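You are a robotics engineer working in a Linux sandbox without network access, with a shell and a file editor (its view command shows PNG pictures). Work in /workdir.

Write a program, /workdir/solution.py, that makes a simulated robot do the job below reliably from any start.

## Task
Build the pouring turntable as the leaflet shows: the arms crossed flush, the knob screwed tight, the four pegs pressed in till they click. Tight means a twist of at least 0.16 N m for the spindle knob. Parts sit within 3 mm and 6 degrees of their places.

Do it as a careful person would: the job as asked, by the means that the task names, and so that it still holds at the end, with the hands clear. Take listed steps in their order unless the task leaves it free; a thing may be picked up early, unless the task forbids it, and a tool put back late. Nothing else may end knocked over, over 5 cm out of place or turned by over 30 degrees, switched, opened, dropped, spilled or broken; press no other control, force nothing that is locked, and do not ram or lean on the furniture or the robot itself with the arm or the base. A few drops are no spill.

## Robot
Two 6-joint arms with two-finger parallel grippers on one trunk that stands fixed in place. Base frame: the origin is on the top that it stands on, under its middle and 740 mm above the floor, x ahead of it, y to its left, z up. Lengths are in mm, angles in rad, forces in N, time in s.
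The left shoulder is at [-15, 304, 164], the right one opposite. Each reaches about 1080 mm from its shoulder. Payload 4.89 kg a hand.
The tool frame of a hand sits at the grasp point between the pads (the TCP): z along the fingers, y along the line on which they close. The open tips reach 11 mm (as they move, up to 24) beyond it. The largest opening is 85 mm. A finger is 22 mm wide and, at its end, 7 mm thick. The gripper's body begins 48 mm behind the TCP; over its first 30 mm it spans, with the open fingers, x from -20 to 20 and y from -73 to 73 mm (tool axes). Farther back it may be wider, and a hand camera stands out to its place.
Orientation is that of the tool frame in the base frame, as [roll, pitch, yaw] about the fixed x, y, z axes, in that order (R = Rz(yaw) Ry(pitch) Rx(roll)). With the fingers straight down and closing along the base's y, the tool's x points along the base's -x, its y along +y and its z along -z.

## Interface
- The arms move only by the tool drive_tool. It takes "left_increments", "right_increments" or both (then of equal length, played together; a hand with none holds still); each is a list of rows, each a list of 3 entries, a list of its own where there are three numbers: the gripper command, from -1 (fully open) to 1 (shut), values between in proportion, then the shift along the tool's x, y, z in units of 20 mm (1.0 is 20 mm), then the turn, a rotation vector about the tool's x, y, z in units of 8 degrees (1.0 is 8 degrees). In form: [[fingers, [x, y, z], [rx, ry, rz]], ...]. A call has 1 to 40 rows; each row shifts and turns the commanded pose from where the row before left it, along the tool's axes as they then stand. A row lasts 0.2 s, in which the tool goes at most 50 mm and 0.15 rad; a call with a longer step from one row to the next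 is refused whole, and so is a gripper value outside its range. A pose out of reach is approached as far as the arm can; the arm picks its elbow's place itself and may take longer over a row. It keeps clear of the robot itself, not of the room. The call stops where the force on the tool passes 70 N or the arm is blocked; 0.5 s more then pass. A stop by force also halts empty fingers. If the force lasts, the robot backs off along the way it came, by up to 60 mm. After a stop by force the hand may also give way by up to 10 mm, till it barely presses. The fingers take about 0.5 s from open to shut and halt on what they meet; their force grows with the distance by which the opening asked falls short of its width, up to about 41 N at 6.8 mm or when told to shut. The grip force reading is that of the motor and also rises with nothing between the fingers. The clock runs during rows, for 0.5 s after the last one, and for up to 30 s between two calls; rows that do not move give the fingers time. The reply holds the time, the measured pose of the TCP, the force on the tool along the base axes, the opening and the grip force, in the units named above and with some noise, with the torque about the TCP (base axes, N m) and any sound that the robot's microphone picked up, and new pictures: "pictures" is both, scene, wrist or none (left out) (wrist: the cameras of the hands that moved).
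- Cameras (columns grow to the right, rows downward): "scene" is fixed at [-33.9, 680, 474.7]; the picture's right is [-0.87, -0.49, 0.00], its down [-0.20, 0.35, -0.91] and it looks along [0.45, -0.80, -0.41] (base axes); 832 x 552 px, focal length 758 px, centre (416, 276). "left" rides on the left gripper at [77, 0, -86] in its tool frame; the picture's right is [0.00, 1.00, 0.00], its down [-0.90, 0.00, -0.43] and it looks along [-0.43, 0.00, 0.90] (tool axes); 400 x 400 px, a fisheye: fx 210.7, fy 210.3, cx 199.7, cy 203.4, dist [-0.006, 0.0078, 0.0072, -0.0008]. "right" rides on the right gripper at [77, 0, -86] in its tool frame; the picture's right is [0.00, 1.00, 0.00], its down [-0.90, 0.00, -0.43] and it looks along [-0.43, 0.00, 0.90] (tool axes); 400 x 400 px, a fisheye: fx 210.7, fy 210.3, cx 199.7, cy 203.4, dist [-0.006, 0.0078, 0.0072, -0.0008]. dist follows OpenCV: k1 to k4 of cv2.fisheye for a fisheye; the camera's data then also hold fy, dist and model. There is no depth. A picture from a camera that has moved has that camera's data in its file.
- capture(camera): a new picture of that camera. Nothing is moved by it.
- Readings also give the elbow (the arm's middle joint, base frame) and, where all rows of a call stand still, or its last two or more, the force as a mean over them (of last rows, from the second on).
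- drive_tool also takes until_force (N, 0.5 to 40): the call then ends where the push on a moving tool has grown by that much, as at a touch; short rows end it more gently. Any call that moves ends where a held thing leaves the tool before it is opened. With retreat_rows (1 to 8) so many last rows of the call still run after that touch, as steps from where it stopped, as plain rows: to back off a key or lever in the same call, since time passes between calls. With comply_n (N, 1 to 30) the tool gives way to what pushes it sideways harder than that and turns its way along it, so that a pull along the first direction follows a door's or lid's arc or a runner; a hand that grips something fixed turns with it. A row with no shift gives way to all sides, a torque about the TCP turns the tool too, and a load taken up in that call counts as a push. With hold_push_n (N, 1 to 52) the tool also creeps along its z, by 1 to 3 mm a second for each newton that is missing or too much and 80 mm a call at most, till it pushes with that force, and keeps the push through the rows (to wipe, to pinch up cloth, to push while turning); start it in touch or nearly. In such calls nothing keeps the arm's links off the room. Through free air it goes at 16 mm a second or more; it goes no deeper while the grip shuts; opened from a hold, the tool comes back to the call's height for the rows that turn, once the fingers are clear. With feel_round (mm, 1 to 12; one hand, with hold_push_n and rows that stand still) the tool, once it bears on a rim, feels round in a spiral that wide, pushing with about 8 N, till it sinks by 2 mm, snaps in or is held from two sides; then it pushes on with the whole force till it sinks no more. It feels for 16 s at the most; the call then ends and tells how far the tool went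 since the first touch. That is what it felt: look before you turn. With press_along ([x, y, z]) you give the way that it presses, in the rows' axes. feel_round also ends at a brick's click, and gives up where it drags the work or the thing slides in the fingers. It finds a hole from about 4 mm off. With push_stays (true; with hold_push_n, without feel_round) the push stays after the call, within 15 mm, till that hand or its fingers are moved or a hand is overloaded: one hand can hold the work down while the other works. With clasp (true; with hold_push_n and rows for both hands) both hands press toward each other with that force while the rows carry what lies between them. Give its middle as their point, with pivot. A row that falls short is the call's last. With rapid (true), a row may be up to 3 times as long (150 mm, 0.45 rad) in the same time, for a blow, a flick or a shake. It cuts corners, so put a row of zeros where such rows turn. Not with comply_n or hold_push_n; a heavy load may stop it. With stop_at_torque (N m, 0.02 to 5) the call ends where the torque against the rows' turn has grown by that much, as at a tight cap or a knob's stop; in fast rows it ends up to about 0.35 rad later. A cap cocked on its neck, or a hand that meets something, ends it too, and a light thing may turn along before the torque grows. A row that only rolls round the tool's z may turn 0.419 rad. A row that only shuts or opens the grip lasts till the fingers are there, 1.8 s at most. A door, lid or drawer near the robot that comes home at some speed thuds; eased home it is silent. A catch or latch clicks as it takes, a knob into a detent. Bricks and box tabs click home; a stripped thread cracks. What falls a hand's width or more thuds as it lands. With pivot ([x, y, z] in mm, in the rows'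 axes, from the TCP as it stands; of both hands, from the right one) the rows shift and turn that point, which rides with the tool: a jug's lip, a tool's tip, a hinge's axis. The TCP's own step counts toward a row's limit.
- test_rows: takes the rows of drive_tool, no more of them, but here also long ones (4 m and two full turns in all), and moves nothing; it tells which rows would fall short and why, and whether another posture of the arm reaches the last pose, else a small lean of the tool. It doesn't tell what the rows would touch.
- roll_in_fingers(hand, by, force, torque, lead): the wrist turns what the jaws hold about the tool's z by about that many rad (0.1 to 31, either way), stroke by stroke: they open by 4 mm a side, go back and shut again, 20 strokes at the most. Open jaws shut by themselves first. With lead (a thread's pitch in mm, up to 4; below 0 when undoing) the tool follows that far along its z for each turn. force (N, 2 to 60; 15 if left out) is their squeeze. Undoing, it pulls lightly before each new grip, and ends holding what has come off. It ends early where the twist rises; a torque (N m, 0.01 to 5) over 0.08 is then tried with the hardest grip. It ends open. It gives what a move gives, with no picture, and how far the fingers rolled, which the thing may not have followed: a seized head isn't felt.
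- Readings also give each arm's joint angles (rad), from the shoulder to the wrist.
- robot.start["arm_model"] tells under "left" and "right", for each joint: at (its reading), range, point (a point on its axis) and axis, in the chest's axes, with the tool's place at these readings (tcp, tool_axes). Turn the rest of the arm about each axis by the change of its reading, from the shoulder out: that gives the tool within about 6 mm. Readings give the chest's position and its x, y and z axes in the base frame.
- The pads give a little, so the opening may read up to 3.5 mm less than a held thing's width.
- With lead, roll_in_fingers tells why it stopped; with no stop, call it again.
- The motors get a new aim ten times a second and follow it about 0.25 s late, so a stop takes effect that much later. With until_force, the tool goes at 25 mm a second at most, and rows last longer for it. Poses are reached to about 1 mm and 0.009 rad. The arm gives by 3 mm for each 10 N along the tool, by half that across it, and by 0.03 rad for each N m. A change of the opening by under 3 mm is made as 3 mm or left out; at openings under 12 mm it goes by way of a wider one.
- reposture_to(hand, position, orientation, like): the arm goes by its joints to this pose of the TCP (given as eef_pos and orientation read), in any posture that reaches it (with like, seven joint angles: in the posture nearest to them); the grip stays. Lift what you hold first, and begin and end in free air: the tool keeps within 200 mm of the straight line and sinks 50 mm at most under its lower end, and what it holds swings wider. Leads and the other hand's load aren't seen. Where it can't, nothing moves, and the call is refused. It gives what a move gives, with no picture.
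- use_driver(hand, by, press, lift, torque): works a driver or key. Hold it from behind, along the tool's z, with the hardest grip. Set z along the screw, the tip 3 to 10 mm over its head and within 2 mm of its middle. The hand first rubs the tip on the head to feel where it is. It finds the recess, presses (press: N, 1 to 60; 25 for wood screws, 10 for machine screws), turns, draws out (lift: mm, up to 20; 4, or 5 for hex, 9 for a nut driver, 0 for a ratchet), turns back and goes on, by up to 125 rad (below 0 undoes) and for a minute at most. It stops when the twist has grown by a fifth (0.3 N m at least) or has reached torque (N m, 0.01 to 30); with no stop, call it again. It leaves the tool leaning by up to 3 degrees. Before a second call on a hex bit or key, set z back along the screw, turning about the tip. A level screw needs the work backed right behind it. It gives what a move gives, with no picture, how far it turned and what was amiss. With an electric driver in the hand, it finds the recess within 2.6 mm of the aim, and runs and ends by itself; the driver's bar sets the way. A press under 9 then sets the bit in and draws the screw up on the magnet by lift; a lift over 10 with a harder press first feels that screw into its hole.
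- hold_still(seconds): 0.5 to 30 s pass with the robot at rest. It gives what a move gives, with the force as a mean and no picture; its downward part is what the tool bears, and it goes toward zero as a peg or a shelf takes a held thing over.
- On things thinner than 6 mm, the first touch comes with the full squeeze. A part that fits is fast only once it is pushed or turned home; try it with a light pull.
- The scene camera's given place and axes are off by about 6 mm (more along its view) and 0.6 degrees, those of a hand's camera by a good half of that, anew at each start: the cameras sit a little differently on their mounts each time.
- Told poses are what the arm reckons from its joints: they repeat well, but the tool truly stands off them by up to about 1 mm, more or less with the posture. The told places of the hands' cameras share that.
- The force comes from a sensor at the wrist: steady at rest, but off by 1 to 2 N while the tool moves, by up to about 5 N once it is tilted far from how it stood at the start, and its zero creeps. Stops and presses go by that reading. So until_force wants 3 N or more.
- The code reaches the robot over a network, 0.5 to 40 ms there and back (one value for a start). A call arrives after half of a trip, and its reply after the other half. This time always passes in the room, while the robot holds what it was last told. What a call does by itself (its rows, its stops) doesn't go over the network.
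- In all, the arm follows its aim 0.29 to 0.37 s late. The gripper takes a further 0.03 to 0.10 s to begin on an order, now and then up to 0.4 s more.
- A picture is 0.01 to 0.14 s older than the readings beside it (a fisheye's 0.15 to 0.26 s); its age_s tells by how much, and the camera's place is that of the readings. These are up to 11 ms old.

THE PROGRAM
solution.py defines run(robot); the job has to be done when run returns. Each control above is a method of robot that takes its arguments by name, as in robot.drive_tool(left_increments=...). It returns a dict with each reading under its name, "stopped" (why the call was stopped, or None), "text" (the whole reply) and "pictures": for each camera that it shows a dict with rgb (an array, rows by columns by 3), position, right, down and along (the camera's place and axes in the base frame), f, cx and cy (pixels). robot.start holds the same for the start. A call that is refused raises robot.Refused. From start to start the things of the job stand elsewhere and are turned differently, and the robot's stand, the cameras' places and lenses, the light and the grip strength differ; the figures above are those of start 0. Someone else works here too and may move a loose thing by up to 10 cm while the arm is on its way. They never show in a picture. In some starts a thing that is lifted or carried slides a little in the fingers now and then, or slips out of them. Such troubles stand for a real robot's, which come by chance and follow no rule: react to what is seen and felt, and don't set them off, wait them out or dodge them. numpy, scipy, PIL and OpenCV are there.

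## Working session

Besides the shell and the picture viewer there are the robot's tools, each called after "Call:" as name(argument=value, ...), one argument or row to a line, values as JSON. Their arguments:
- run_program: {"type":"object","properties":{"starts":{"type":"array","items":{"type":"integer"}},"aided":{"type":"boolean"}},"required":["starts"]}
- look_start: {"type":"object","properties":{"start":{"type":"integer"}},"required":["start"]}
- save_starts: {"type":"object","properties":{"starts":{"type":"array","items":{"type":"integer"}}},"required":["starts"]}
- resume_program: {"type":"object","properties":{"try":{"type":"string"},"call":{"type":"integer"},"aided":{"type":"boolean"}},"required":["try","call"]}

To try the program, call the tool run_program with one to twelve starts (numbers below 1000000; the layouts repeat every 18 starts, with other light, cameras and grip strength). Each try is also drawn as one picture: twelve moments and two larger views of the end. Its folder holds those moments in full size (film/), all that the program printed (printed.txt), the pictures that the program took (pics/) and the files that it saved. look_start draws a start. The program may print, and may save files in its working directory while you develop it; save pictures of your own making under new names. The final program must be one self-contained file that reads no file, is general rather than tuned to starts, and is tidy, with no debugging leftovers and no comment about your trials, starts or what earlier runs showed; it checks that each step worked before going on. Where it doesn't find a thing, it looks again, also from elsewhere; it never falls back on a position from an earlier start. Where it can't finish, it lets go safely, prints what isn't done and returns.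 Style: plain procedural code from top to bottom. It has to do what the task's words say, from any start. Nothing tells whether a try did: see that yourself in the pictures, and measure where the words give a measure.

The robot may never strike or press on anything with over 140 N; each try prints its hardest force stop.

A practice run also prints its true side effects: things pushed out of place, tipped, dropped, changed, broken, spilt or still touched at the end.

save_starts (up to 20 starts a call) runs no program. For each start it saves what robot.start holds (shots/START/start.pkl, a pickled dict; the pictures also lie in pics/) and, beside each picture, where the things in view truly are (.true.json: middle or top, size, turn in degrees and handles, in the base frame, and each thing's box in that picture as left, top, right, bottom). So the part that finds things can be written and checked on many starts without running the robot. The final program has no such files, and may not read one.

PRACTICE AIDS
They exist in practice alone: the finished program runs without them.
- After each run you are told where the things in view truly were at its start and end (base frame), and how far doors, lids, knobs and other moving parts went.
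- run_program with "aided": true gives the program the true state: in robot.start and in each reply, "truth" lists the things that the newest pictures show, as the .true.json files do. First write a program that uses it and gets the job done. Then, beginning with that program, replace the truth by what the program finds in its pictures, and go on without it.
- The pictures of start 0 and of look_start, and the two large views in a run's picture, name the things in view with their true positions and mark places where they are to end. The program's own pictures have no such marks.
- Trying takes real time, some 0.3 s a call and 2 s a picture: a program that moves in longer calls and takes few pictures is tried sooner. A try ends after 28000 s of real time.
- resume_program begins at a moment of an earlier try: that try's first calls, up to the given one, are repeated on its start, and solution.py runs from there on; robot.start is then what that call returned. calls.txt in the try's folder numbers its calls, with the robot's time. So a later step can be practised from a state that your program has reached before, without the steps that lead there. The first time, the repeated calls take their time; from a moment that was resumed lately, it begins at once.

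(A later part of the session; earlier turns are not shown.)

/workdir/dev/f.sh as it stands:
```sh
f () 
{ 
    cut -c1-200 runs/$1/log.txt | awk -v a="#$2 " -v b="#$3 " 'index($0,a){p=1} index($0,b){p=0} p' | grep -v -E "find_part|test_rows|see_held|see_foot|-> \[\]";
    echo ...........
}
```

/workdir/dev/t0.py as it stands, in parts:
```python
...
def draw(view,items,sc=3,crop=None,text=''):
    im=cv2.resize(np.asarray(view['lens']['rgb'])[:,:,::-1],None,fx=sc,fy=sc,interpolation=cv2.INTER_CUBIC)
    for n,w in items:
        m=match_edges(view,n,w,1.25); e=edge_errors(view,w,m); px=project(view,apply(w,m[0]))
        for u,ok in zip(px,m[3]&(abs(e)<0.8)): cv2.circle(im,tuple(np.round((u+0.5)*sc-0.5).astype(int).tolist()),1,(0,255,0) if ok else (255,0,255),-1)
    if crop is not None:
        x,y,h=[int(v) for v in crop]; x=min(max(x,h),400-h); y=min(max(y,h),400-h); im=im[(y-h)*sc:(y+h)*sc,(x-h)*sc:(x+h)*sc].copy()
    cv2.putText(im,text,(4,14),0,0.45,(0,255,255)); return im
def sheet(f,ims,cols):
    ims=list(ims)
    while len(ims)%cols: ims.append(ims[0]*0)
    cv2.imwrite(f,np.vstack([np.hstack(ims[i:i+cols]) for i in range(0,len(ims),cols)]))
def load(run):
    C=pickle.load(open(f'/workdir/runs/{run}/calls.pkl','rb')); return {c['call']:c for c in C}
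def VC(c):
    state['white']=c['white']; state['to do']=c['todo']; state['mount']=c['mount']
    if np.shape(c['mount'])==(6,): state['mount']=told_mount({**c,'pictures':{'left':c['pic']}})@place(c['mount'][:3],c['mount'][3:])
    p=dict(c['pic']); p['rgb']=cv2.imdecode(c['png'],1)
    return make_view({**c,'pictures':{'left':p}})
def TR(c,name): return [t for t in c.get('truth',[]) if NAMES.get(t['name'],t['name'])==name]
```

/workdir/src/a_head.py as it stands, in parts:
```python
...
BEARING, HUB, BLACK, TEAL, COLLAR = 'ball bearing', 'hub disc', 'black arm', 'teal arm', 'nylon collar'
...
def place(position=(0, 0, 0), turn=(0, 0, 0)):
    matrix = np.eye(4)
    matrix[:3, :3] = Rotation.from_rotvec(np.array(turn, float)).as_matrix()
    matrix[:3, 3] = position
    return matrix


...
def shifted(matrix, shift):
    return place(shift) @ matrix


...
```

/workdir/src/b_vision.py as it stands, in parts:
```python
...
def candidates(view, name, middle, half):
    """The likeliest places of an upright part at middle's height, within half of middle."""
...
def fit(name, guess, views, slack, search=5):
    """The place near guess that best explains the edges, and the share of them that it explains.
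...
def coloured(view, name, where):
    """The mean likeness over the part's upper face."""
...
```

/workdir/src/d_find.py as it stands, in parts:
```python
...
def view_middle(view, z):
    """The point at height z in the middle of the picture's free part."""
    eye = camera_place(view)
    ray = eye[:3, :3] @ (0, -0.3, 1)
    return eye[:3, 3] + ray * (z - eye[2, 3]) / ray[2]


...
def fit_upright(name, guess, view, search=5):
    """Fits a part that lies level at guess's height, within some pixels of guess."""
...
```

```bash
cd /workdir && cut -c1-200 runs/022_start48/log.txt | grep -v -E "test_rows|-> \[\]|fit fit_upright" | awk '/fit_part \[black arm/{p=1} p' | head -70; python3 dev/ev.py 022; head -8 runs/022_start50/log.txt | cut -c1-250
```

```text
>> fit_part [black arm]
  >> thread_on [black arm]
    >> pick_up [black arm]
        #50 drive [15, 'wrist'] t111 [320.4, 269.0, 199.2] y-0.2 F[0.3, 0.5, -0.1] gap85.3
        == spot_parts [view, black arm, 4] -> [<314.1,287.2,12.0 h-9.9 t0.0>]
        == spot_parts [view, teal arm, 4] -> [<301.9,218.4,12.0 h-10.2 t0.0>]
      == find_part [black arm] -> <314.1,287.2,12.0 h-9.9 t0.0>
      >> reach_round [black arm, <314.1,287.2,12.0 h-9.9 t0.0>, []]
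        == choose_yaw [black arm, <314.1,287.2,12.0 h-9.9 t0.0>, []] -> -0.17
        #52 drive [7, 'wrist'] t118 [345.6, 282.3, 75.4] y-9.6 F[-0.5, 0.1, 0.1] gap40.0
             truth black arm [313.0, 288.0, 12.0] yaw 170.0 tilt 0 in tool [33.4 -0.  63.2]
           fit upright black arm [<313.5,287.2,12.0 h-9.9 t0.0>, 0.91] col 0.85
        #53 drive [1] t119 [344.7, 281.2, 64.5] y-10.1 F[-0.1, 0.8, 0.4] gap40.0
        #54 drive [4, 8] t121 [345.8, 281.7, 30.8] y-9.6 F[-0.5, 0.3, 0.5] gap40.0
        #55 drive [2, 'wrist'] t122 [345.7, 281.7, 30.8] y-9.6 F[-0.3, 0.2, 0.5] gap40.0
             truth black arm [313.0, 288.0, 12.0] yaw 170.0 tilt 0 in tool [33.4  0.7 18.7]
           fit upright black arm [<313.1,287.1,12.0 h-10.0 t0.0>, 0.89] col 0.93
      << reach_round  -> <313.1,287.1,12.0 h-10.0 t0.0>
      #56 drive [4, 'wrist'] t124 [345.7, 281.7, 31.0] y-9.6 F[0.8, 0.4, -0.3] gap25.9
           truth black arm [313.0, 288.0, 12.0] yaw 170.0 tilt 0 in tool [33.4  0.7 18.8]
         fit upright black arm [<313.3,287.2,12.0 h-9.9 t0.0>, 0.85] col 0.91
      #57 drive [3] t125 [345.7, 282.1, 50.7] y-9.6 F[0.8, 0.5, -1.6] gap25.9
    << pick_up  -> <33.0,-0.0,18.8 h-179.7 t179.6>
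    >> hover_over_spindle [black arm, <33.0,-0.0,18.8 h-179.7 t179.6>, -0.79]
      #58 drive [16, 'wrist'] t127 [344.5, 265.4, 169.6] y-11.1 F[-0.4, 0.3, -0.1] gap0.0 stopped in row 4 (left hand): the held thing left the tool; the commanded pose is now the measured o
           fit see_held black arm [<312.7,272.4,152.6 h-11.3 t2.8>, 0.24] col 0.09
           fit see_held black arm [<312.3,272.1,150.5 h-10.9 t0.2>, 0.21] col 0.09
      == see_held [black arm, view, <33.0,-0.0,18.8 h-179.7 t179.6>] -> [<33.0,-0.0,18.8 h-179.7 t179.6>, False]
    << hover_over_spindle  -> None
    >> put_back [black arm]
      #59 drive [3] t129 [344.5, 265.2, 169.6] y-11.1 F[-0.4, 0.4, -0.2] gap40.0
      #60 drive [1] t130 [344.3, 265.2, 149.9] y-11.1 F[-0.1, 0.6, 0.2] gap40.0
    << put_back  -> None
      #61 drive [13, 'wrist'] t133 [294.8, -68.2, 150.6] y-45.0 F[0.2, 0.8, 0.0] gap40.0
      == see_foot [view] -> True
         fit shows_seated black arm [<294.4,-68.0,88.3 h-44.2 t0.0>, 0.16] col 0.11
    == shows_seated [black arm, -0.79] -> False
  << thread_on  -> False
<< fit_part  -> False
>> fit_part [black arm]
  >> thread_on [black arm]
    >> pick_up [black arm]
        #62 drive [12, 'wrist'] t136 [319.9, 270.5, 200.4] y-0.0 F[-0.3, 0.2, -0.2] gap84.8
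        == spot_parts [view, teal arm, 4] -> [<301.7,218.6,12.0 h-10.1 t0.0>]
        #63 drive [14, 'wrist'] t145 [330.1, 169.5, 200.5] y-90.1 F[0.3, 0.6, -0.2] gap84.8
        == spot_parts [view, teal arm, 4] -> [<301.6,218.5,12.0 h-10.0 t0.0>]
        #64 drive [6, 'wrist'] t153 [229.8, 59.5, 220.1] y-90.0 F[0.3, 0.5, 0.2] gap84.8
        == spot_parts [view, teal arm, 4] -> [<301.8,217.0,12.0 h-9.8 t0.0>]
        #65 drive [14, 'wrist'] t161 [330.6, 0.5, 240.3] y0.2 F[-0.6, 0.3, 0.2] gap84.8
        == spot_parts [view, teal arm, 4] -> [<302.5,218.2,12.0 h-9.8 t0.0>]
        #66 drive [14, 'wrist'] t170 [289.8, -120.1, 200.3] y-90.2 F[0.2, 1.0, 0.0] gap84.8
        == spot_parts [view, nylon collar, 4] -> [<270.2,-251.1,9.0 h0.0 t0.0>]
        == spot_parts [view, peg, 7] -> [<345.6,-281.2,24.0 h0.0 t0.0>, <345.5,-230.9,24.0 h0.0 t0.0>]
        #67 drive [6, 'wrist'] t177 [399.5, -200.1, 200.2] y-90.1 F[-0.1, 0.2, -0.1] gap84.8
        == spot_parts [view, nylon collar, 4] -> [<270.5,-250.5,9.0 h0.0 t0.0>]
        == spot_parts [view, knob, 4] -> [<280.7,-350.0,16.5 h1.3 t0.0>]
        == spot_parts [view, peg, 7] -> [<345.3,-230.4,24.0 h0.0 t0.0>, <345.3,-280.3,24.0 h0.0 t0.0>, <345.6,-330.6,24.0 h0.0 t0.0>, <345.5,-380.7,24.0 h0.0 t0.0>]
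        #68 drive [6, 'wrist'] t185 [290.4, -300.1, 199.8] y-90.1 F[-0.4, 0.5, 0.1] gap84.8
        == spot_parts [view, nylon collar, 4] -> [<271.0,-250.6,9.0 h0.0 t0.0>]
        == spot_parts [view, knob, 4] -> [<281.2,-350.2,16.5 h-1.2 t0.0>]
        == spot_parts [view, peg, 7] -> [<346.2,-280.3,24.0 h0.0 t0.0>, <346.1,-230.2,24.0 h0.0 t0.0>, <346.3,-330.4,24.0 h0.0 t0.0>, <346.6,-380.8,24.0 h0.0 t0.0>]
        #69 drive [6, 'wrist'] t193 [329.8, -417.7, 199.2] y-89.6 F[0.5, -0.3, 0.4] gap84.8
        == spot_parts [view, nylon collar, 4] -> [<271.6,-250.8,9.0 h0.0 t0.0>]
        == spot_parts [view, knob, 4] -> [<281.9,-350.4,16.5 h0.5 t0.0>]
        == spot_parts [view, peg, 7] -> [<346.6,-329.9,24.0 h0.0 t0.0>, <346.3,-230.2,24.0 h0.0 t0.0>, <346.6,-380.2,24.0 h0.0 t0.0>, <346.4,-280.2,24.0 h0.0 t0.0>]
#70 drive [13] t201 [331.7, -2.2, 243.1] y0.0 F[-0.4, 0.1, 0.6] gap84.8
mount [ 76.8    1.16 -78.32]
===== 022_start46
68 slide teal arm [31.5 -0.2 18.2] -> [31.8 -0.7 20.4] tilt 0 2 tooltilt 0 gap 26.0
69 slide teal arm [31.8 -0.7 20.4] -> [31.7 -0.6 20.7] tilt 2 0 tooltilt 2 gap 26.0
===== 022_start48
58 stopped in row 4 (left hand): the held thing left the tool; the commanded pose is now the measured o
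===== 022_start50
#1 drive [9] t2 [450.1, 79.8, 310.2] y0.1 F[0.2, 0.4, 0.3] gap85.1
#2 drive [6] t4 [329.0, -0.3, 240.1] y0.1 F[0.2, 0.5, 0.0] gap85.1
#3 drive [35] t13 [329.3, -0.2, 240.1] y0.1 F[0.4, 0.5, -0.3] gap85.1
>> calibrate_camera []
  #4 drive [3, 'wrist'] t14 [330.3, -0.6, 240.3] y-0.0 F[0.2, 0.4, -0.2] gap85.1
  #5 drive [6, 'wrist'] t16 [324.1, 34.6, 119.5] y-0.0 F[-0.1, 0.4, 0.4] gap85.1
  #6 drive [5, 'wrist'] t18 [281.3, 34.3, 117.3] y0.1 F[0.1, 0.4, 0.1] gap85.1
  #7 drive [12, 'wrist'] t21 [323.8, 32.9, 200.0] y-57.4 F[-0.4, 0.3, -0.2] gap85.1
```

View /workdir/runs/022_start48/film.png

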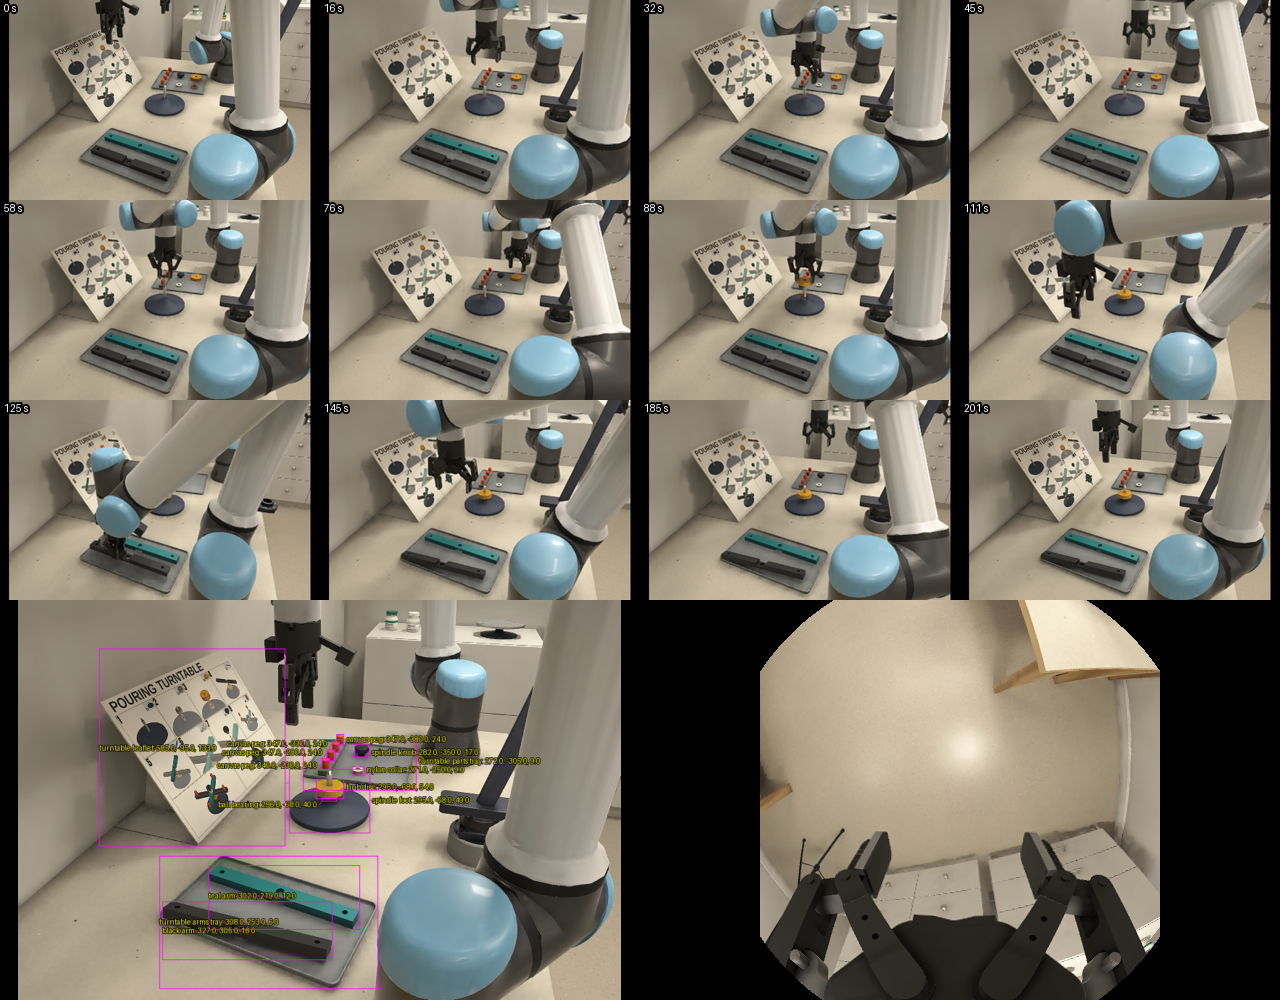

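```bash
cd /workdir && cat > dev/x.py <<'E'
exec(open('/workdir/dev/t0.py').read())
C=load('022_start48')
ims=[]
for k in (50,58,62,63):
    v=VC(C[k]); ims.append(draw(v,[],sc=2,text=str(k))); print(k,TR(C[k],BLACK))
sheet('/workdir/dev/o.png',ims,2)
E
python3 dev/x.py
```

```text
50 [{'name': 'black arm', 'centre': [313.0, 288.0, 12.0], 'size': [260.0, 26.0, 16.0], 'yaw': 170.0, 'tilt': 0, 'foot_top_z': [4.0, 20.0]}]
58 [{'name': 'black arm', 'centre': [327.0, 305.0, 16.0], 'size': [260.0, 26.0, 16.0], 'yaw': 178.0, 'tilt': 18, 'foot_top_z': [4.0, 27.0]}]
62 [{'name': 'black arm', 'centre': [327.0, 305.0, 16.0], 'size': [260.0, 26.0, 16.0], 'yaw': 178.0, 'tilt': 18, 'foot_top_z': [4.0, 27.0]}]
63 [{'name': 'black arm', 'centre': [327.0, 305.0, 16.0], 'size': [260.0, 26.0, 16.0], 'yaw': 178.0, 'tilt': 18, 'foot_top_z': [4.0, 27.0]}]
```

View /workdir/dev/o.png

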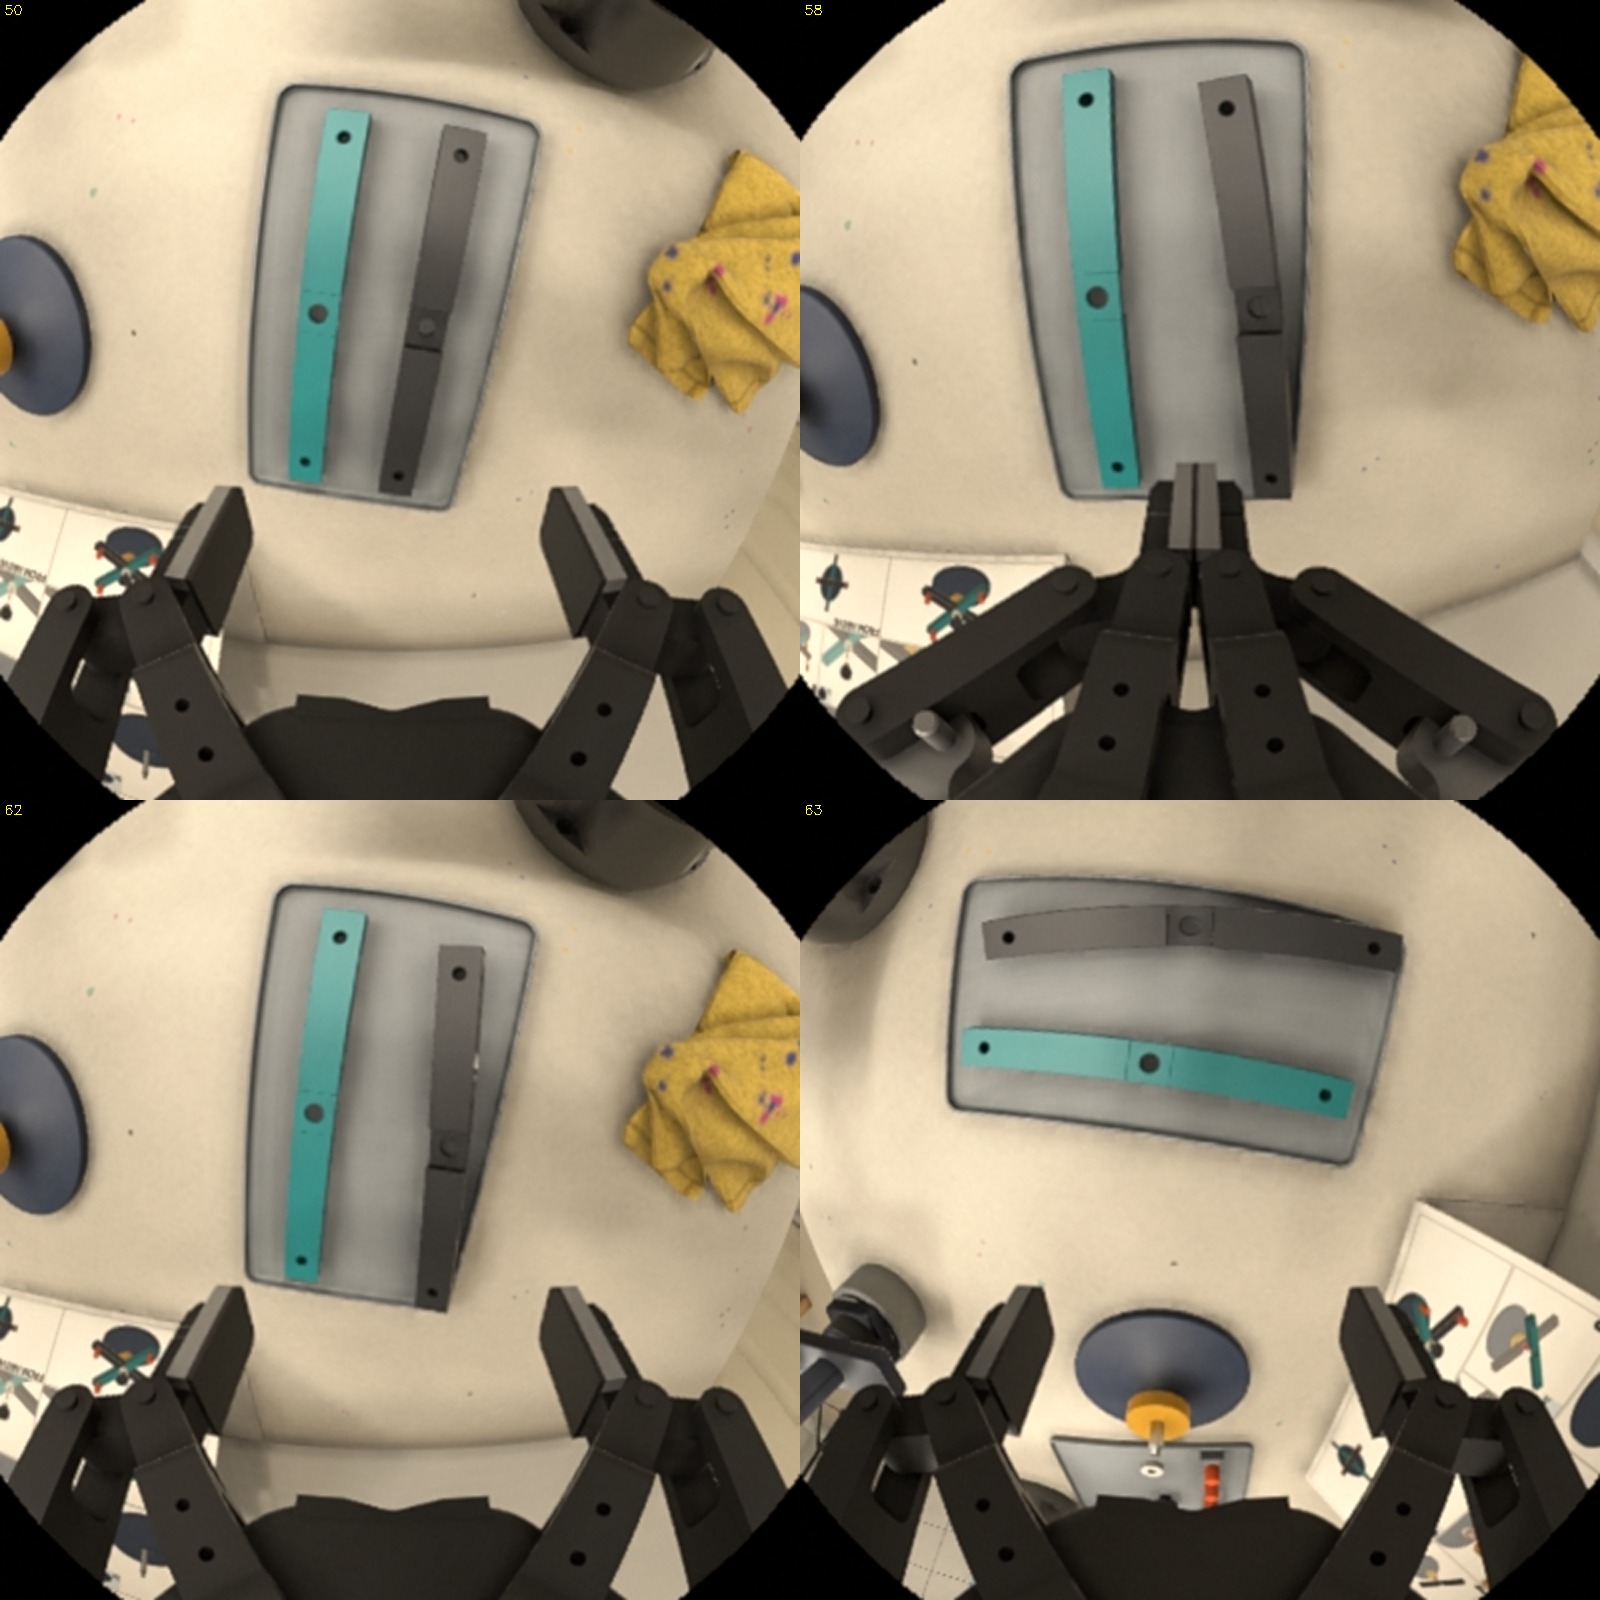

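```bash
cd /workdir && for f in $(grep -l "left the tool" runs/*/log.txt runs/*/printed.txt 2>/dev/null); do echo $f; awk '/>> fit_part/{p=$0} /left the tool/{print "   ",p, substr($0,1,120)}' $f; done; ls runs | wc -l; for r in 014 015; do python3 dev/ev.py $r | cut -c1-110; done
```

```text
runs/013_start18/log.txt
       #21 drive [3] t52 [194.3, -271.3, 50.3] y-90.4 F[0.0, 0.1, -0.7] gap0.0 stopped in row 3 (left hand): the held thing l
runs/014_start21/log.txt
       #48 drive [3] t105 [345.3, 307.4, 49.9] y1.0 F[0.4, 0.4, 0.2] gap0.0 stopped in row 3 (left hand): the held thing left
runs/015_start36/log.txt
    >> fit_part [black arm]     #71 drive [3] t143 [354.0, 258.2, 49.9] y-5.7 F[-0.4, 0.1, -0.3] gap0.0 stopped in row 3 (left hand): the held thing
runs/020_start48/log.txt
    >> fit_part [ball bearing]       #105 drive [12, 'wrist'] t252 [187.5, -224.7, 170.4] y-90.0 F[0.1, 0.1, 0.2] gap0.0 stopped in row 5 (left hand): 
runs/020_start55/log.txt
    >> fit_part [ball bearing]       #21 drive [15, 'wrist'] t56 [256.8, -97.6, 169.9] y-89.8 F[-0.1, -0.3, 0.3] gap0.0 heard: thud stopped in row 7 (l
runs/022_start48/log.txt
    >> fit_part [black arm]       #58 drive [16, 'wrist'] t127 [344.5, 265.4, 169.6] y-11.1 F[-0.4, 0.3, -0.1] gap0.0 stopped in row 4 (left hand): 
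62
===== 014_start19
28 moved hub disc [ 248. -273.   12.] -> [ 245. -218.   12.] since 22 doing hub disc
29 moved hub disc [ 245. -218.   12.] -> [ 245. -187.   12.] since 28 doing hub disc
===== 014_start20
26 slide ball bearing [ 0.3  0.2 20.5] -> [-0.1 -0.3 23.6] tilt 0 0 tooltilt 0 gap 29.7
===== 014_start21
48 stopped in row 3 (left hand): the held thing left the tool; the commanded pose is now the measured o
78 slide teal arm [31.5  0.2 18.9] -> [31.7  0.2 22.8] tilt 0 3 tooltilt 0 gap 25.9
98 moved nylon collar [ 293. -223.    9.] -> [ 226. -217.    9.] since 87 doing nylon collar
===== 014_start23
54 slide black arm [32.8  0.3 18.1] -> [33.3 -0.1 20.2] tilt 0 2 tooltilt 1 gap 26.1
224 slide peg [ 0.  -0.4 23. ] -> [ 0.6 -0.2 26.7] tilt 0 0 tooltilt 0 gap 17.6
===== 014_start24
21 slide ball bearing [ 0.9  0.3 20.2] -> [ 0.8 -0.1 23.3] tilt 0 0 tooltilt 0 gap 29.6
47 moved hub disc [ 259. -337.   12.] -> [ 271. -281.   12.] since 38 doing hub disc
83 slide black arm [18.  -0.1 17.8] -> [16.8 -0.  15.1] tilt 0 9 tooltilt 0 gap 25.9
91 slide black arm [16.9  0.3 15.3] -> [16.5  0.3 13.1] tilt 9 18 tooltilt 1 gap 25.9
99 slide black arm [16.7 -0.2 12.9] -> [16.2 -0.5 11.7] tilt 17 22 tooltilt 0 gap 25.9
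107 slide black arm [16.   0.3 12. ] -> [15.5  0.1 11. ] tilt 22 25 tooltilt 0 gap 25.9
115 slide black arm [15.9  0.2 11. ] -> [14.6 -0.5 10.6] tilt 25 30 tooltilt 0 gap 25.9
===== 014_start25
===== 014_start26
===== 014_start27
28 moved hub disc [ 216. -297.   12.] -> [ 211. -234.   12.] since 22 doing hub disc
===== 014_start29
4 moved foot [285. -21.  49.] -> [240. -64.  49.] since 3 doing ball bearing
58 slide black arm [32.2 -0.  18.1] -> [32.5 -0.  20.7] tilt 0 2 tooltilt 0 gap 26.0
74 slide teal arm [31.8  0.6 18. ] -> [32.   0.4 20.7] tilt 0 3 tooltilt 0 gap 26.0
===== 014_start30
4 moved foot [295. -68.  49.] -> [355.  -9.  49.] since 3 doing ball bearing
180 slide peg [ 0.6  0.1 23.2] -> [ 0.2 -0.9 25.3] tilt 0 0 tooltilt 0 gap 17.6
===== 014_start31
4 moved foot [316. -13.  49.] -> [396. -13.  49.] since 3 doing ball bearing
64 slide black arm [31.1  0.4 17.9] -> [31.4  0.4 21.2] tilt 0 3 tooltilt 1 gap 25.9
===== 014_start32
43 moved black arm [317. 332.  12.] -> [318. 303.  12.] since 41 doing black arm
===== 015_start33
===== 015_start34
===== 015_start35
===== 015_start36
27 slide ball bearing [-0.8  0.6 20.2] -> [-0.6  0.5 19.7] tilt 0 5 tooltilt 0 gap 31.9
40 slide ball bearing [-0.8  0.2 19.5] -> [-0.1 -0.1 19.8] tilt 4 0 tooltilt 0 gap 31.9
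71 stopped in row 3 (left hand): the held thing left the tool; the commanded pose is now the measured o
===== 015_start37
===== 015_start38
===== 015_start39
77 slide teal arm [32.2  0.3 18.2] -> [31.9  0.5 20.2] tilt 0 2 tooltilt 0 gap 25.9
===== 015_start40
55 moved black arm [313. 349.  12.] -> [323. 321.  12.] since 51 doing black arm
===== 015_start41
15 moved ball bearing [ 212. -247.   10.] -> [ 245. -289.   10.] since 13 doing ball bearing
152 moved foot [264.  54.  49.] -> [252.  67.  49.] since 149 doing peg
152 moved ball bearing [264.  54.  40.] -> [252.  66.  40.] since 149 doing peg
152 slide peg [-0.8  0.4 25.5] -> [-1.9 -0.4 25.3] tilt 4 1 tooltilt 0 gap 17.5
162 slide peg [-1.9 -0.4 25.3] -> [-1.8  0.4 25.1] tilt 1 3 tooltilt 0 gap 17.5
172 slide peg [-1.8  0.4 25.1] -> [-2.  -0.4 25.5] tilt 3 6 tooltilt 0 gap 17.5
186 slide peg [-2.  -0.4 25.5] -> [-2.5 -0.6 25.1] tilt 6 11 tooltilt 0 gap 17.5
===== 015_start42
25 slide ball bearing [-0.4  0.2 20.4] -> [ 0.7  0.  19.8] tilt 0 2 tooltilt 1 gap 30.8
27 slide ball bearing [ 0.7  0.  19.8] -> [ 0.8  0.2 20.1] tilt 2 0 tooltilt 1 gap 30.8
248 moved foot [284.  14.  49.] -> [300.  -5.  49.] since 245 doing peg
248 moved ball bearing [284.  14.  40.] -> [300.  -5.  40.] since 245 doing peg
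248 slide peg [-2.4 -0.  27.1] -> [-3.4  0.5 27.7] tilt 2 6 tooltilt 0 gap 18.1
262 slide peg [-3.4  0.5 27.7] -> [-5.5  0.  25.8] tilt 6 28 tooltilt 0 gap 17.7
===== 015_start43
261 moved foot [243.  61.  49.] -> [239.  53.  49.] since 259 doing peg
261 moved ball bearing [243.  61.  40.] -> [239.  53.  41.] since 259 doing peg
===== 015_start44
```

```bash
cd /workdir && . dev/f.sh; f 020_start55 17 34 | grep -v "fit fit_upright" | cut -c1-230; f 020_start48 100 109 | grep -v "fit fit_upright"| cut -c1-230; grep -c "pick_up \[" runs/020_start48/log.txt; python3 dev/ev.py 020
```

```text
        #17 drive [4, 8] t50 [239.3, -172.1, 29.3] y-90.2 F[-0.5, -0.4, 0.4] gap46.4
        #18 drive [2, 'wrist'] t51 [239.4, -172.1, 29.3] y-90.2 F[-0.4, -0.4, 0.5] gap46.4
             truth ball bearing [239.0, -173.0, 10.0] yaw 92.0 tilt 0 in tool [-1.  -0.3 19.3]
      << reach_round  -> <239.4,-173.0,10.0 h0.0 t0.0>
      #19 drive [4, 'wrist'] t53 [239.4, -172.2, 29.4] y-90.2 F[-0.1, -0.5, 0.5] gap32.0
           truth ball bearing [239.0, -173.0, 10.0] yaw 92.0 tilt 0 in tool [-0.9 -0.3 19.4]
      #20 drive [3] t54 [239.1, -172.7, 48.7] y-90.2 F[-0.4, -0.2, -0.7] gap32.0
    << pick_up  -> <-1.0,-0.0,19.4 h-180.0 t179.7>
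    >> hover_over_spindle [ball bearing, <-1.0,-0.0,19.4 h-180.0 t179.7>, -1.57]
      #21 drive [15, 'wrist'] t56 [256.8, -97.6, 169.9] y-89.8 F[-0.1, -0.3, 0.3] gap0.0 heard: thud stopped in row 7 (left hand): the held thing left the tool; the commanded pose is now the measured 
    << hover_over_spindle  -> None
    >> put_back [ball bearing]
      #22 drive [3] t58 [256.8, -97.4, 169.9] y-89.8 F[-0.1, -0.2, 0.4] gap45.6
      #23 drive [1] t59 [257.0, -97.5, 149.9] y-89.8 F[0.1, 0.0, 0.8] gap45.6
    << put_back  -> None
      #24 drive [10, 'wrist'] t61 [304.9, 99.6, 150.1] y-89.8 F[-0.4, -0.3, 0.7] gap45.6
         fit shows_seated ball bearing [<305.2,99.5,80.3 h-90.0 t0.0>, 0.22] col 0.00
    == shows_seated [ball bearing, -1.57] -> False
  << thread_on  -> False
<< fit_part  -> False
>> fit_part [ball bearing]
  >> thread_on [ball bearing]
    >> pick_up [ball bearing]
        #25 drive [9, 'wrist'] t64 [288.7, -119.8, 199.4] y-90.2 F[-0.1, 0.3, 0.8] gap85.2
        == spot_parts [view, ball bearing, 4] -> [<231.0,-169.0,10.0 h0.0 t0.0>]
        == spot_parts [view, hub disc, 4] -> [<246.9,-274.1,12.0 h0.0 t0.0>]
        == spot_parts [view, nylon collar, 4] -> [<314.2,-171.4,9.0 h0.0 t0.0>]
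        == spot_parts [view, knob, 4] -> [<327.1,-271.1,16.5 h2.6 t0.0>]
        == spot_parts [view, peg, 7] -> [<388.8,-149.2,24.0 h0.0 t0.0>, <392.0,-249.7,24.0 h0.0 t0.0>, <390.4,-199.4,24.0 h0.0 t0.0>]
      >> reach_round [ball bearing, <231.0,-169.0,10.0 h0.0 t0.0>, []]
        == choose_yaw [ball bearing, <231.0,-169.0,10.0 h0.0 t0.0>, []] -> -1.57
        #27 drive [8, 'wrist'] t73 [231.2, -169.3, 74.5] y-90.2 F[-0.1, -0.2, 1.0] gap46.4
             truth ball bearing [231.0, -169.0, 10.0] yaw 95.0 tilt 0 in tool [ 0.2 -0.4 64.5]
        #28 drive [1] t74 [231.1, -168.2, 65.0] y-89.7 F[0.4, 0.0, 0.7] gap46.4
        #29 drive [4, 8] t76 [231.3, -168.7, 29.4] y-90.2 F[0.4, -0.4, 0.9] gap46.4
        #30 drive [2, 'wrist'] t77 [231.3, -168.6, 29.4] y-90.2 F[0.0, -0.2, 0.7] gap46.4
             truth ball bearing [231.0, -169.0, 10.0] yaw 95.0 tilt 0 in tool [-0.5 -0.3 19.4]
      << reach_round  -> <231.0,-168.5,10.0 h0.0 t0.0>
      #31 drive [4, 'wrist'] t78 [231.3, -168.5, 29.6] y-90.2 F[0.2, -0.5, 0.6] gap31.6
           truth ball bearing [231.0, -169.0, 10.0] yaw 95.0 tilt 0 in tool [-0.6 -0.2 19.6]
      #32 drive [3] t80 [230.6, -168.9, 49.2] y-90.2 F[0.6, 0.1, -0.3] gap31.6
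    << pick_up  -> <-0.1,-0.0,19.6 h-180.0 t179.6>
    >> hover_over_spindle [ball bearing, <-0.1,-0.0,19.6 h-180.0 t179.6>, -1.57]
      #33 drive [14, 'wrist'] t83 [305.0, 99.9, 148.6] y-89.7 F[-0.2, -0.4, 0.8] gap31.6
           truth ball bearing [305.0, 100.0, 129.0] yaw 96.0 tilt 0 in tool [ 0.   0.  19.6]
...........
        #100 drive [1] t244 [169.0, -252.0, 70.9] y-90.0 F[-0.6, -0.3, 0.7] gap46.4
        #101 drive [4, 8] t246 [167.8, -252.3, 35.0] y-90.0 F[0.4, 0.5, 0.2] gap46.4
        #102 drive [2, 'wrist'] t247 [167.8, -252.4, 35.2] y-90.0 F[0.4, 0.6, 0.2] gap46.4
             truth ball bearing [175.0, -251.0, 10.0] yaw 92.0 tilt 0 in tool [ 1.4  7.1 25.2]
      << reach_round  -> <167.4,-252.3,15.9 h0.0 t0.0>
      #103 drive [4, 'wrist'] t249 [167.9, -252.4, 35.4] y-90.0 F[-0.5, 0.0, 0.3] gap32.1
           truth ball bearing [169.0, -252.0, 10.0] yaw 93.0 tilt 0 in tool [ 0.5  1.2 25.4]
      #104 drive [3] t250 [168.0, -252.4, 54.9] y-90.0 F[-0.8, 0.3, -0.7] gap32.1
    << pick_up  -> <0.7,-2.8,19.5 h180.0 t179.7>
    >> hover_over_spindle [ball bearing, <0.7,-2.8,19.5 h180.0 t179.7>, -1.57]
      #105 drive [12, 'wrist'] t252 [187.5, -224.7, 170.4] y-90.0 F[0.1, 0.1, 0.2] gap0.0 stopped in row 5 (left hand): the held thing left the tool; the commanded pose is now the measured o
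    << hover_over_spindle  -> None
    >> put_back [ball bearing]
      #106 drive [3] t253 [187.6, -224.8, 170.4] y-90.0 F[-0.4, 0.8, 0.3] gap45.9
      #107 drive [2] t254 [187.6, -224.5, 149.8] y-90.0 F[-0.4, 0.0, 0.1] gap45.9
    << put_back  -> None
      #108 drive [9, 'wrist'] t257 [292.1, -73.8, 150.2] y-90.1 F[-0.1, 1.2, 0.8] gap45.9
         fit shows_seated ball bearing [<290.4,-74.3,44.4 h-90.0 t0.0>, 0.12] col 0.00
    == shows_seated [ball bearing, -1.57] -> False
  << thread_on  -> False
<< fit_part  -> False
...........
4
===== 020_start45
===== 020_start46
===== 020_start47
===== 020_start48
4 moved foot [295. -68.  49.] -> [376. -12.  49.] since 3 doing ball bearing
105 stopped in row 5 (left hand): the held thing left the tool; the commanded pose is now the measured o
===== 020_start49
29 moved hub disc [ 246. -349.   12.] -> [ 252. -331.   12.] since 25 doing hub disc
32 moved hub disc [ 252. -331.   12.] -> [ 267. -294.   12.] since 29 doing hub disc
===== 020_start50
===== 020_start51
===== 020_start52
===== 020_start53
4 moved foot [239. -35.  49.] -> [278.  12.  49.] since 3 doing ball bearing
===== 020_start54
===== 020_start55
21 THUD ['ball bearing']
21 stopped in row 7 (left hand): the held thing left the tool; the commanded pose is now the measured o
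===== 020_start56
25 slide ball bearing [ 0.3 -0.9 20.4] -> [ 0.7 -1.1 20.3] tilt 0 3 tooltilt 0 gap 29.6
48 moved black arm [328. 343.  12.] -> [329. 313.  12.] since 46 doing black arm
```

```bash
cd /workdir && cat > dev/x.py <<'E'
exec(open('/workdir/dev/t0.py').read())
C=load('022_start48')
def F(w): 
    r=Rotation.from_matrix(w[:3,:3]).as_euler('xyz',degrees=True); return f'{w[:3,3]} rpy{r}'
for k in (58,62,63,64,65):
    v=VC(C[k])
    for g in candidates(v,BLACK,view_middle(v,20),200)[:3]:
        g=shifted(g,(0,0,-8)); t=time.time()
        w,q=fit_upright(BLACK,g,v)
        print(k,'cand',F(g),'\n    up',F(w),'%.2f col %.2f'%(q,coloured(v,BLACK,w)),'%.1fs'%(time.time()-t))
        if np.linalg.norm(g[:2,3]-(327,305))>40: continue
        for rise in (4,10):
          for roll in (-0.3,0,0.3):
            w2,q2=fit(BLACK,shifted(w,(0,0,rise))@place(turn=(roll,0,0)),[v],(5,5,5,0.2,0.05,0.06),5)
            print('        ',rise,roll,F(w2),'%.2f col %.2f'%(q2,coloured(v,BLACK,w2)))
E
python3 dev/x.py
```

```text
58 cand [400.75 302.32  12.  ] rpy[0. 0. 0.] 
    up [325.9  302.33  12.  ] rpy[ 0.    0.   -2.46] 0.60 col 0.78 0.4s
58 cand [328.75 305.32  12.  ] rpy[ 0.  0. -3.] 
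    up [325.87 302.78  12.  ] rpy[ 0.    0.   -1.98] 0.62 col 0.78 0.3s
         4 -0.3 [325.67 303.01  14.42] rpy[-7.21 -0.32 -2.6 ] 0.67 col 0.78
         4 0 [325.76 302.82  16.2 ] rpy[-5.58 -0.93 -2.63] 0.69 col 0.78
         4 0.3 [326.45 303.4   16.47] rpy[17.74 -1.17 -2.72] 0.86 col 0.78
         10 -0.3 [325.59 302.81  16.54] rpy[-6.11 -1.18 -2.67] 0.66 col 0.78
         10 0 [325.77 302.63  18.16] rpy[-4.7  -1.57 -2.68] 0.69 col 0.78
         10 0.3 [326.36 303.35  17.13] rpy[17.61 -1.65 -2.76] 0.87 col 0.78
58 cand [301.75 305.32  12.  ] rpy[ 0.  0. -3.] 
    up [325.88 302.84  12.  ] rpy[ 0.  0. -2.] 0.61 col 0.78 0.4s
         4 -0.3 [325.69 303.03  14.31] rpy[-7.31 -0.35 -2.6 ] 0.69 col 0.78
         4 0 [325.75 302.81  16.17] rpy[-5.59 -0.8  -2.63] 0.69 col 0.78
         4 0.3 [326.46 303.4   16.47] rpy[17.74 -1.16 -2.72] 0.86 col 0.78
         10 -0.3 [325.66 302.82  16.5 ] rpy[-6.1  -1.12 -2.66] 0.67 col 0.78
         10 0 [325.69 302.64  18.07] rpy[-4.74 -1.56 -2.69] 0.69 col 0.78
         10 0.3 [326.36 303.35  17.14] rpy[17.61 -1.66 -2.76] 0.87 col 0.78
62 cand [330.62 303.8   12.  ] rpy[ 0.  0. -3.] 
    up [327.33 304.07  12.  ] rpy[ 0.    0.   -2.78] 0.60 col 0.85 0.4s
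         4 -0.3 [326.79 303.96  15.19] rpy[-1.89  0.08 -2.73] 0.63 col 0.85
         4 0 [326.8  303.62  15.44] rpy[ 1.09  0.35 -2.76] 0.68 col 0.85
         4 0.3 [327.11 304.47  15.49] rpy[17.93  0.1  -2.74] 0.87 col 0.85
         10 -0.3 [326.22 303.64  19.75] rpy[-2.26 -3.46 -3.02] 0.62 col 0.84
         10 0 [326.7  303.67  16.08] rpy[ 0.27  0.53 -2.75] 0.66 col 0.85
         10 0.3 [327.11 304.43  15.8 ] rpy[17.82  0.18 -2.73] 0.86 col 0.85
62 cand [ 99.62 348.8   12.  ] rpy[ 0.  0. 72.] 
    up [100.7  343.92  12.  ] rpy[ 0.    0.   71.02] 0.22 col 1.00 0.3s
62 cand [126.62 441.8   12.  ] rpy[ 0.  0. 75.] 
    up [142.2  482.04  12.  ] rpy[ 0.    0.   72.08] 0.25 col 0.56 0.4s
63 cand [330.44 300.89  12.  ] rpy[ 0.  0. -3.] 
    up [326.01 304.41  12.  ] rpy[ 0.    0.   -2.44] 0.61 col 0.70 0.4s
         4 -0.3 [326.19 299.61  15.35] rpy[-16.71  -1.21  -2.91] 0.63 col 0.70
         4 0 [326.37 303.55  14.84] rpy[ 6.11 -1.1  -2.81] 0.77 col 0.70
         4 0.3 [326.26 304.4   14.87] rpy[19.58 -1.1  -2.85] 0.88 col 0.71
         10 -0.3 [326.5  303.4   17.66] rpy[ 1.62 -2.49 -2.78] 0.64 col 0.70
         10 0 [327.81 301.89  24.39] rpy[ 5.55 -4.43 -3.2 ] 0.68 col 0.70
         10 0.3 [326.38 302.46  23.34] rpy[17.11  3.69 -1.79] 0.74 col 0.71
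63 cand [237.44  30.89  12.  ] rpy[  0.   0. -12.] 
    up [241.74  12.33  12.  ] rpy[ 0.    0.   -5.35] 0.25 col 0.33 0.3s
63 cand [216.44   3.89  12.  ] rpy[0. 0. 9.] 
    up [228.91  -7.84  12.  ] rpy[ 0.    0.   11.11] 0.26 col 0.32 0.3s
64 cand [330.75 280.67  12.  ] rpy[0. 0. 0.] 
    up [326.8  294.54  12.  ] rpy[0.  0.  2.2] 0.40 col 0.00 0.4s
         4 -0.3 [328.71 292.72  16.34] rpy[-16.08  -0.27   2.14] 0.43 col 0.00
         4 0 [327.57 297.57  10.41] rpy[-5.29 -0.58  2.4 ] 0.36 col 0.00
         4 0.3 [325.71 300.21  18.63] rpy[20.14  1.65 -1.39] 0.41 col 0.00
         10 -0.3 [322.31 295.85  21.78] rpy[-17.8    1.1   -1.51] 0.60 col 0.00
         10 0 [323.21 296.72  21.75] rpy[ 1.8   0.65 -0.01] 0.36 col 0.00
         10 0.3 [323.77 298.65  21.57] rpy[15.69 -0.53  2.52] 0.40 col 0.00
64 cand [288.75 283.67  12.  ] rpy[0. 0. 0.] 
    up [350.03 299.23  12.  ] rpy[ 0.    0.   -2.67] 0.78 col 0.00 0.3s
64 cand [345.75 -82.33  12.  ] rpy[  0.   0. -54.] 
    up [ 355.6  -100.48   12.  ] rpy[  0.     0.   -61.07] 0.20 col 0.65 0.4s
65 cand [501.32  90.04  12.  ] rpy[  0.   0. -78.] 
    up [514.42 105.26  12.  ] rpy[  0.     0.   -80.41] 0.33 col 0.20 0.3s
65 cand [432.32 195.04  12.  ] rpy[ 0.  0. 81.] 
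    up [429.21 188.99  12.  ] rpy[ 0.    0.   83.84] 0.28 col 0.26 0.4s
65 cand [480.32 201.04  12.  ] rpy[  0.   0. -69.] 
    up [480.56 195.56  12.  ] rpy[  0.     0.   -69.81] 0.33 col 0.38 0.4s
```

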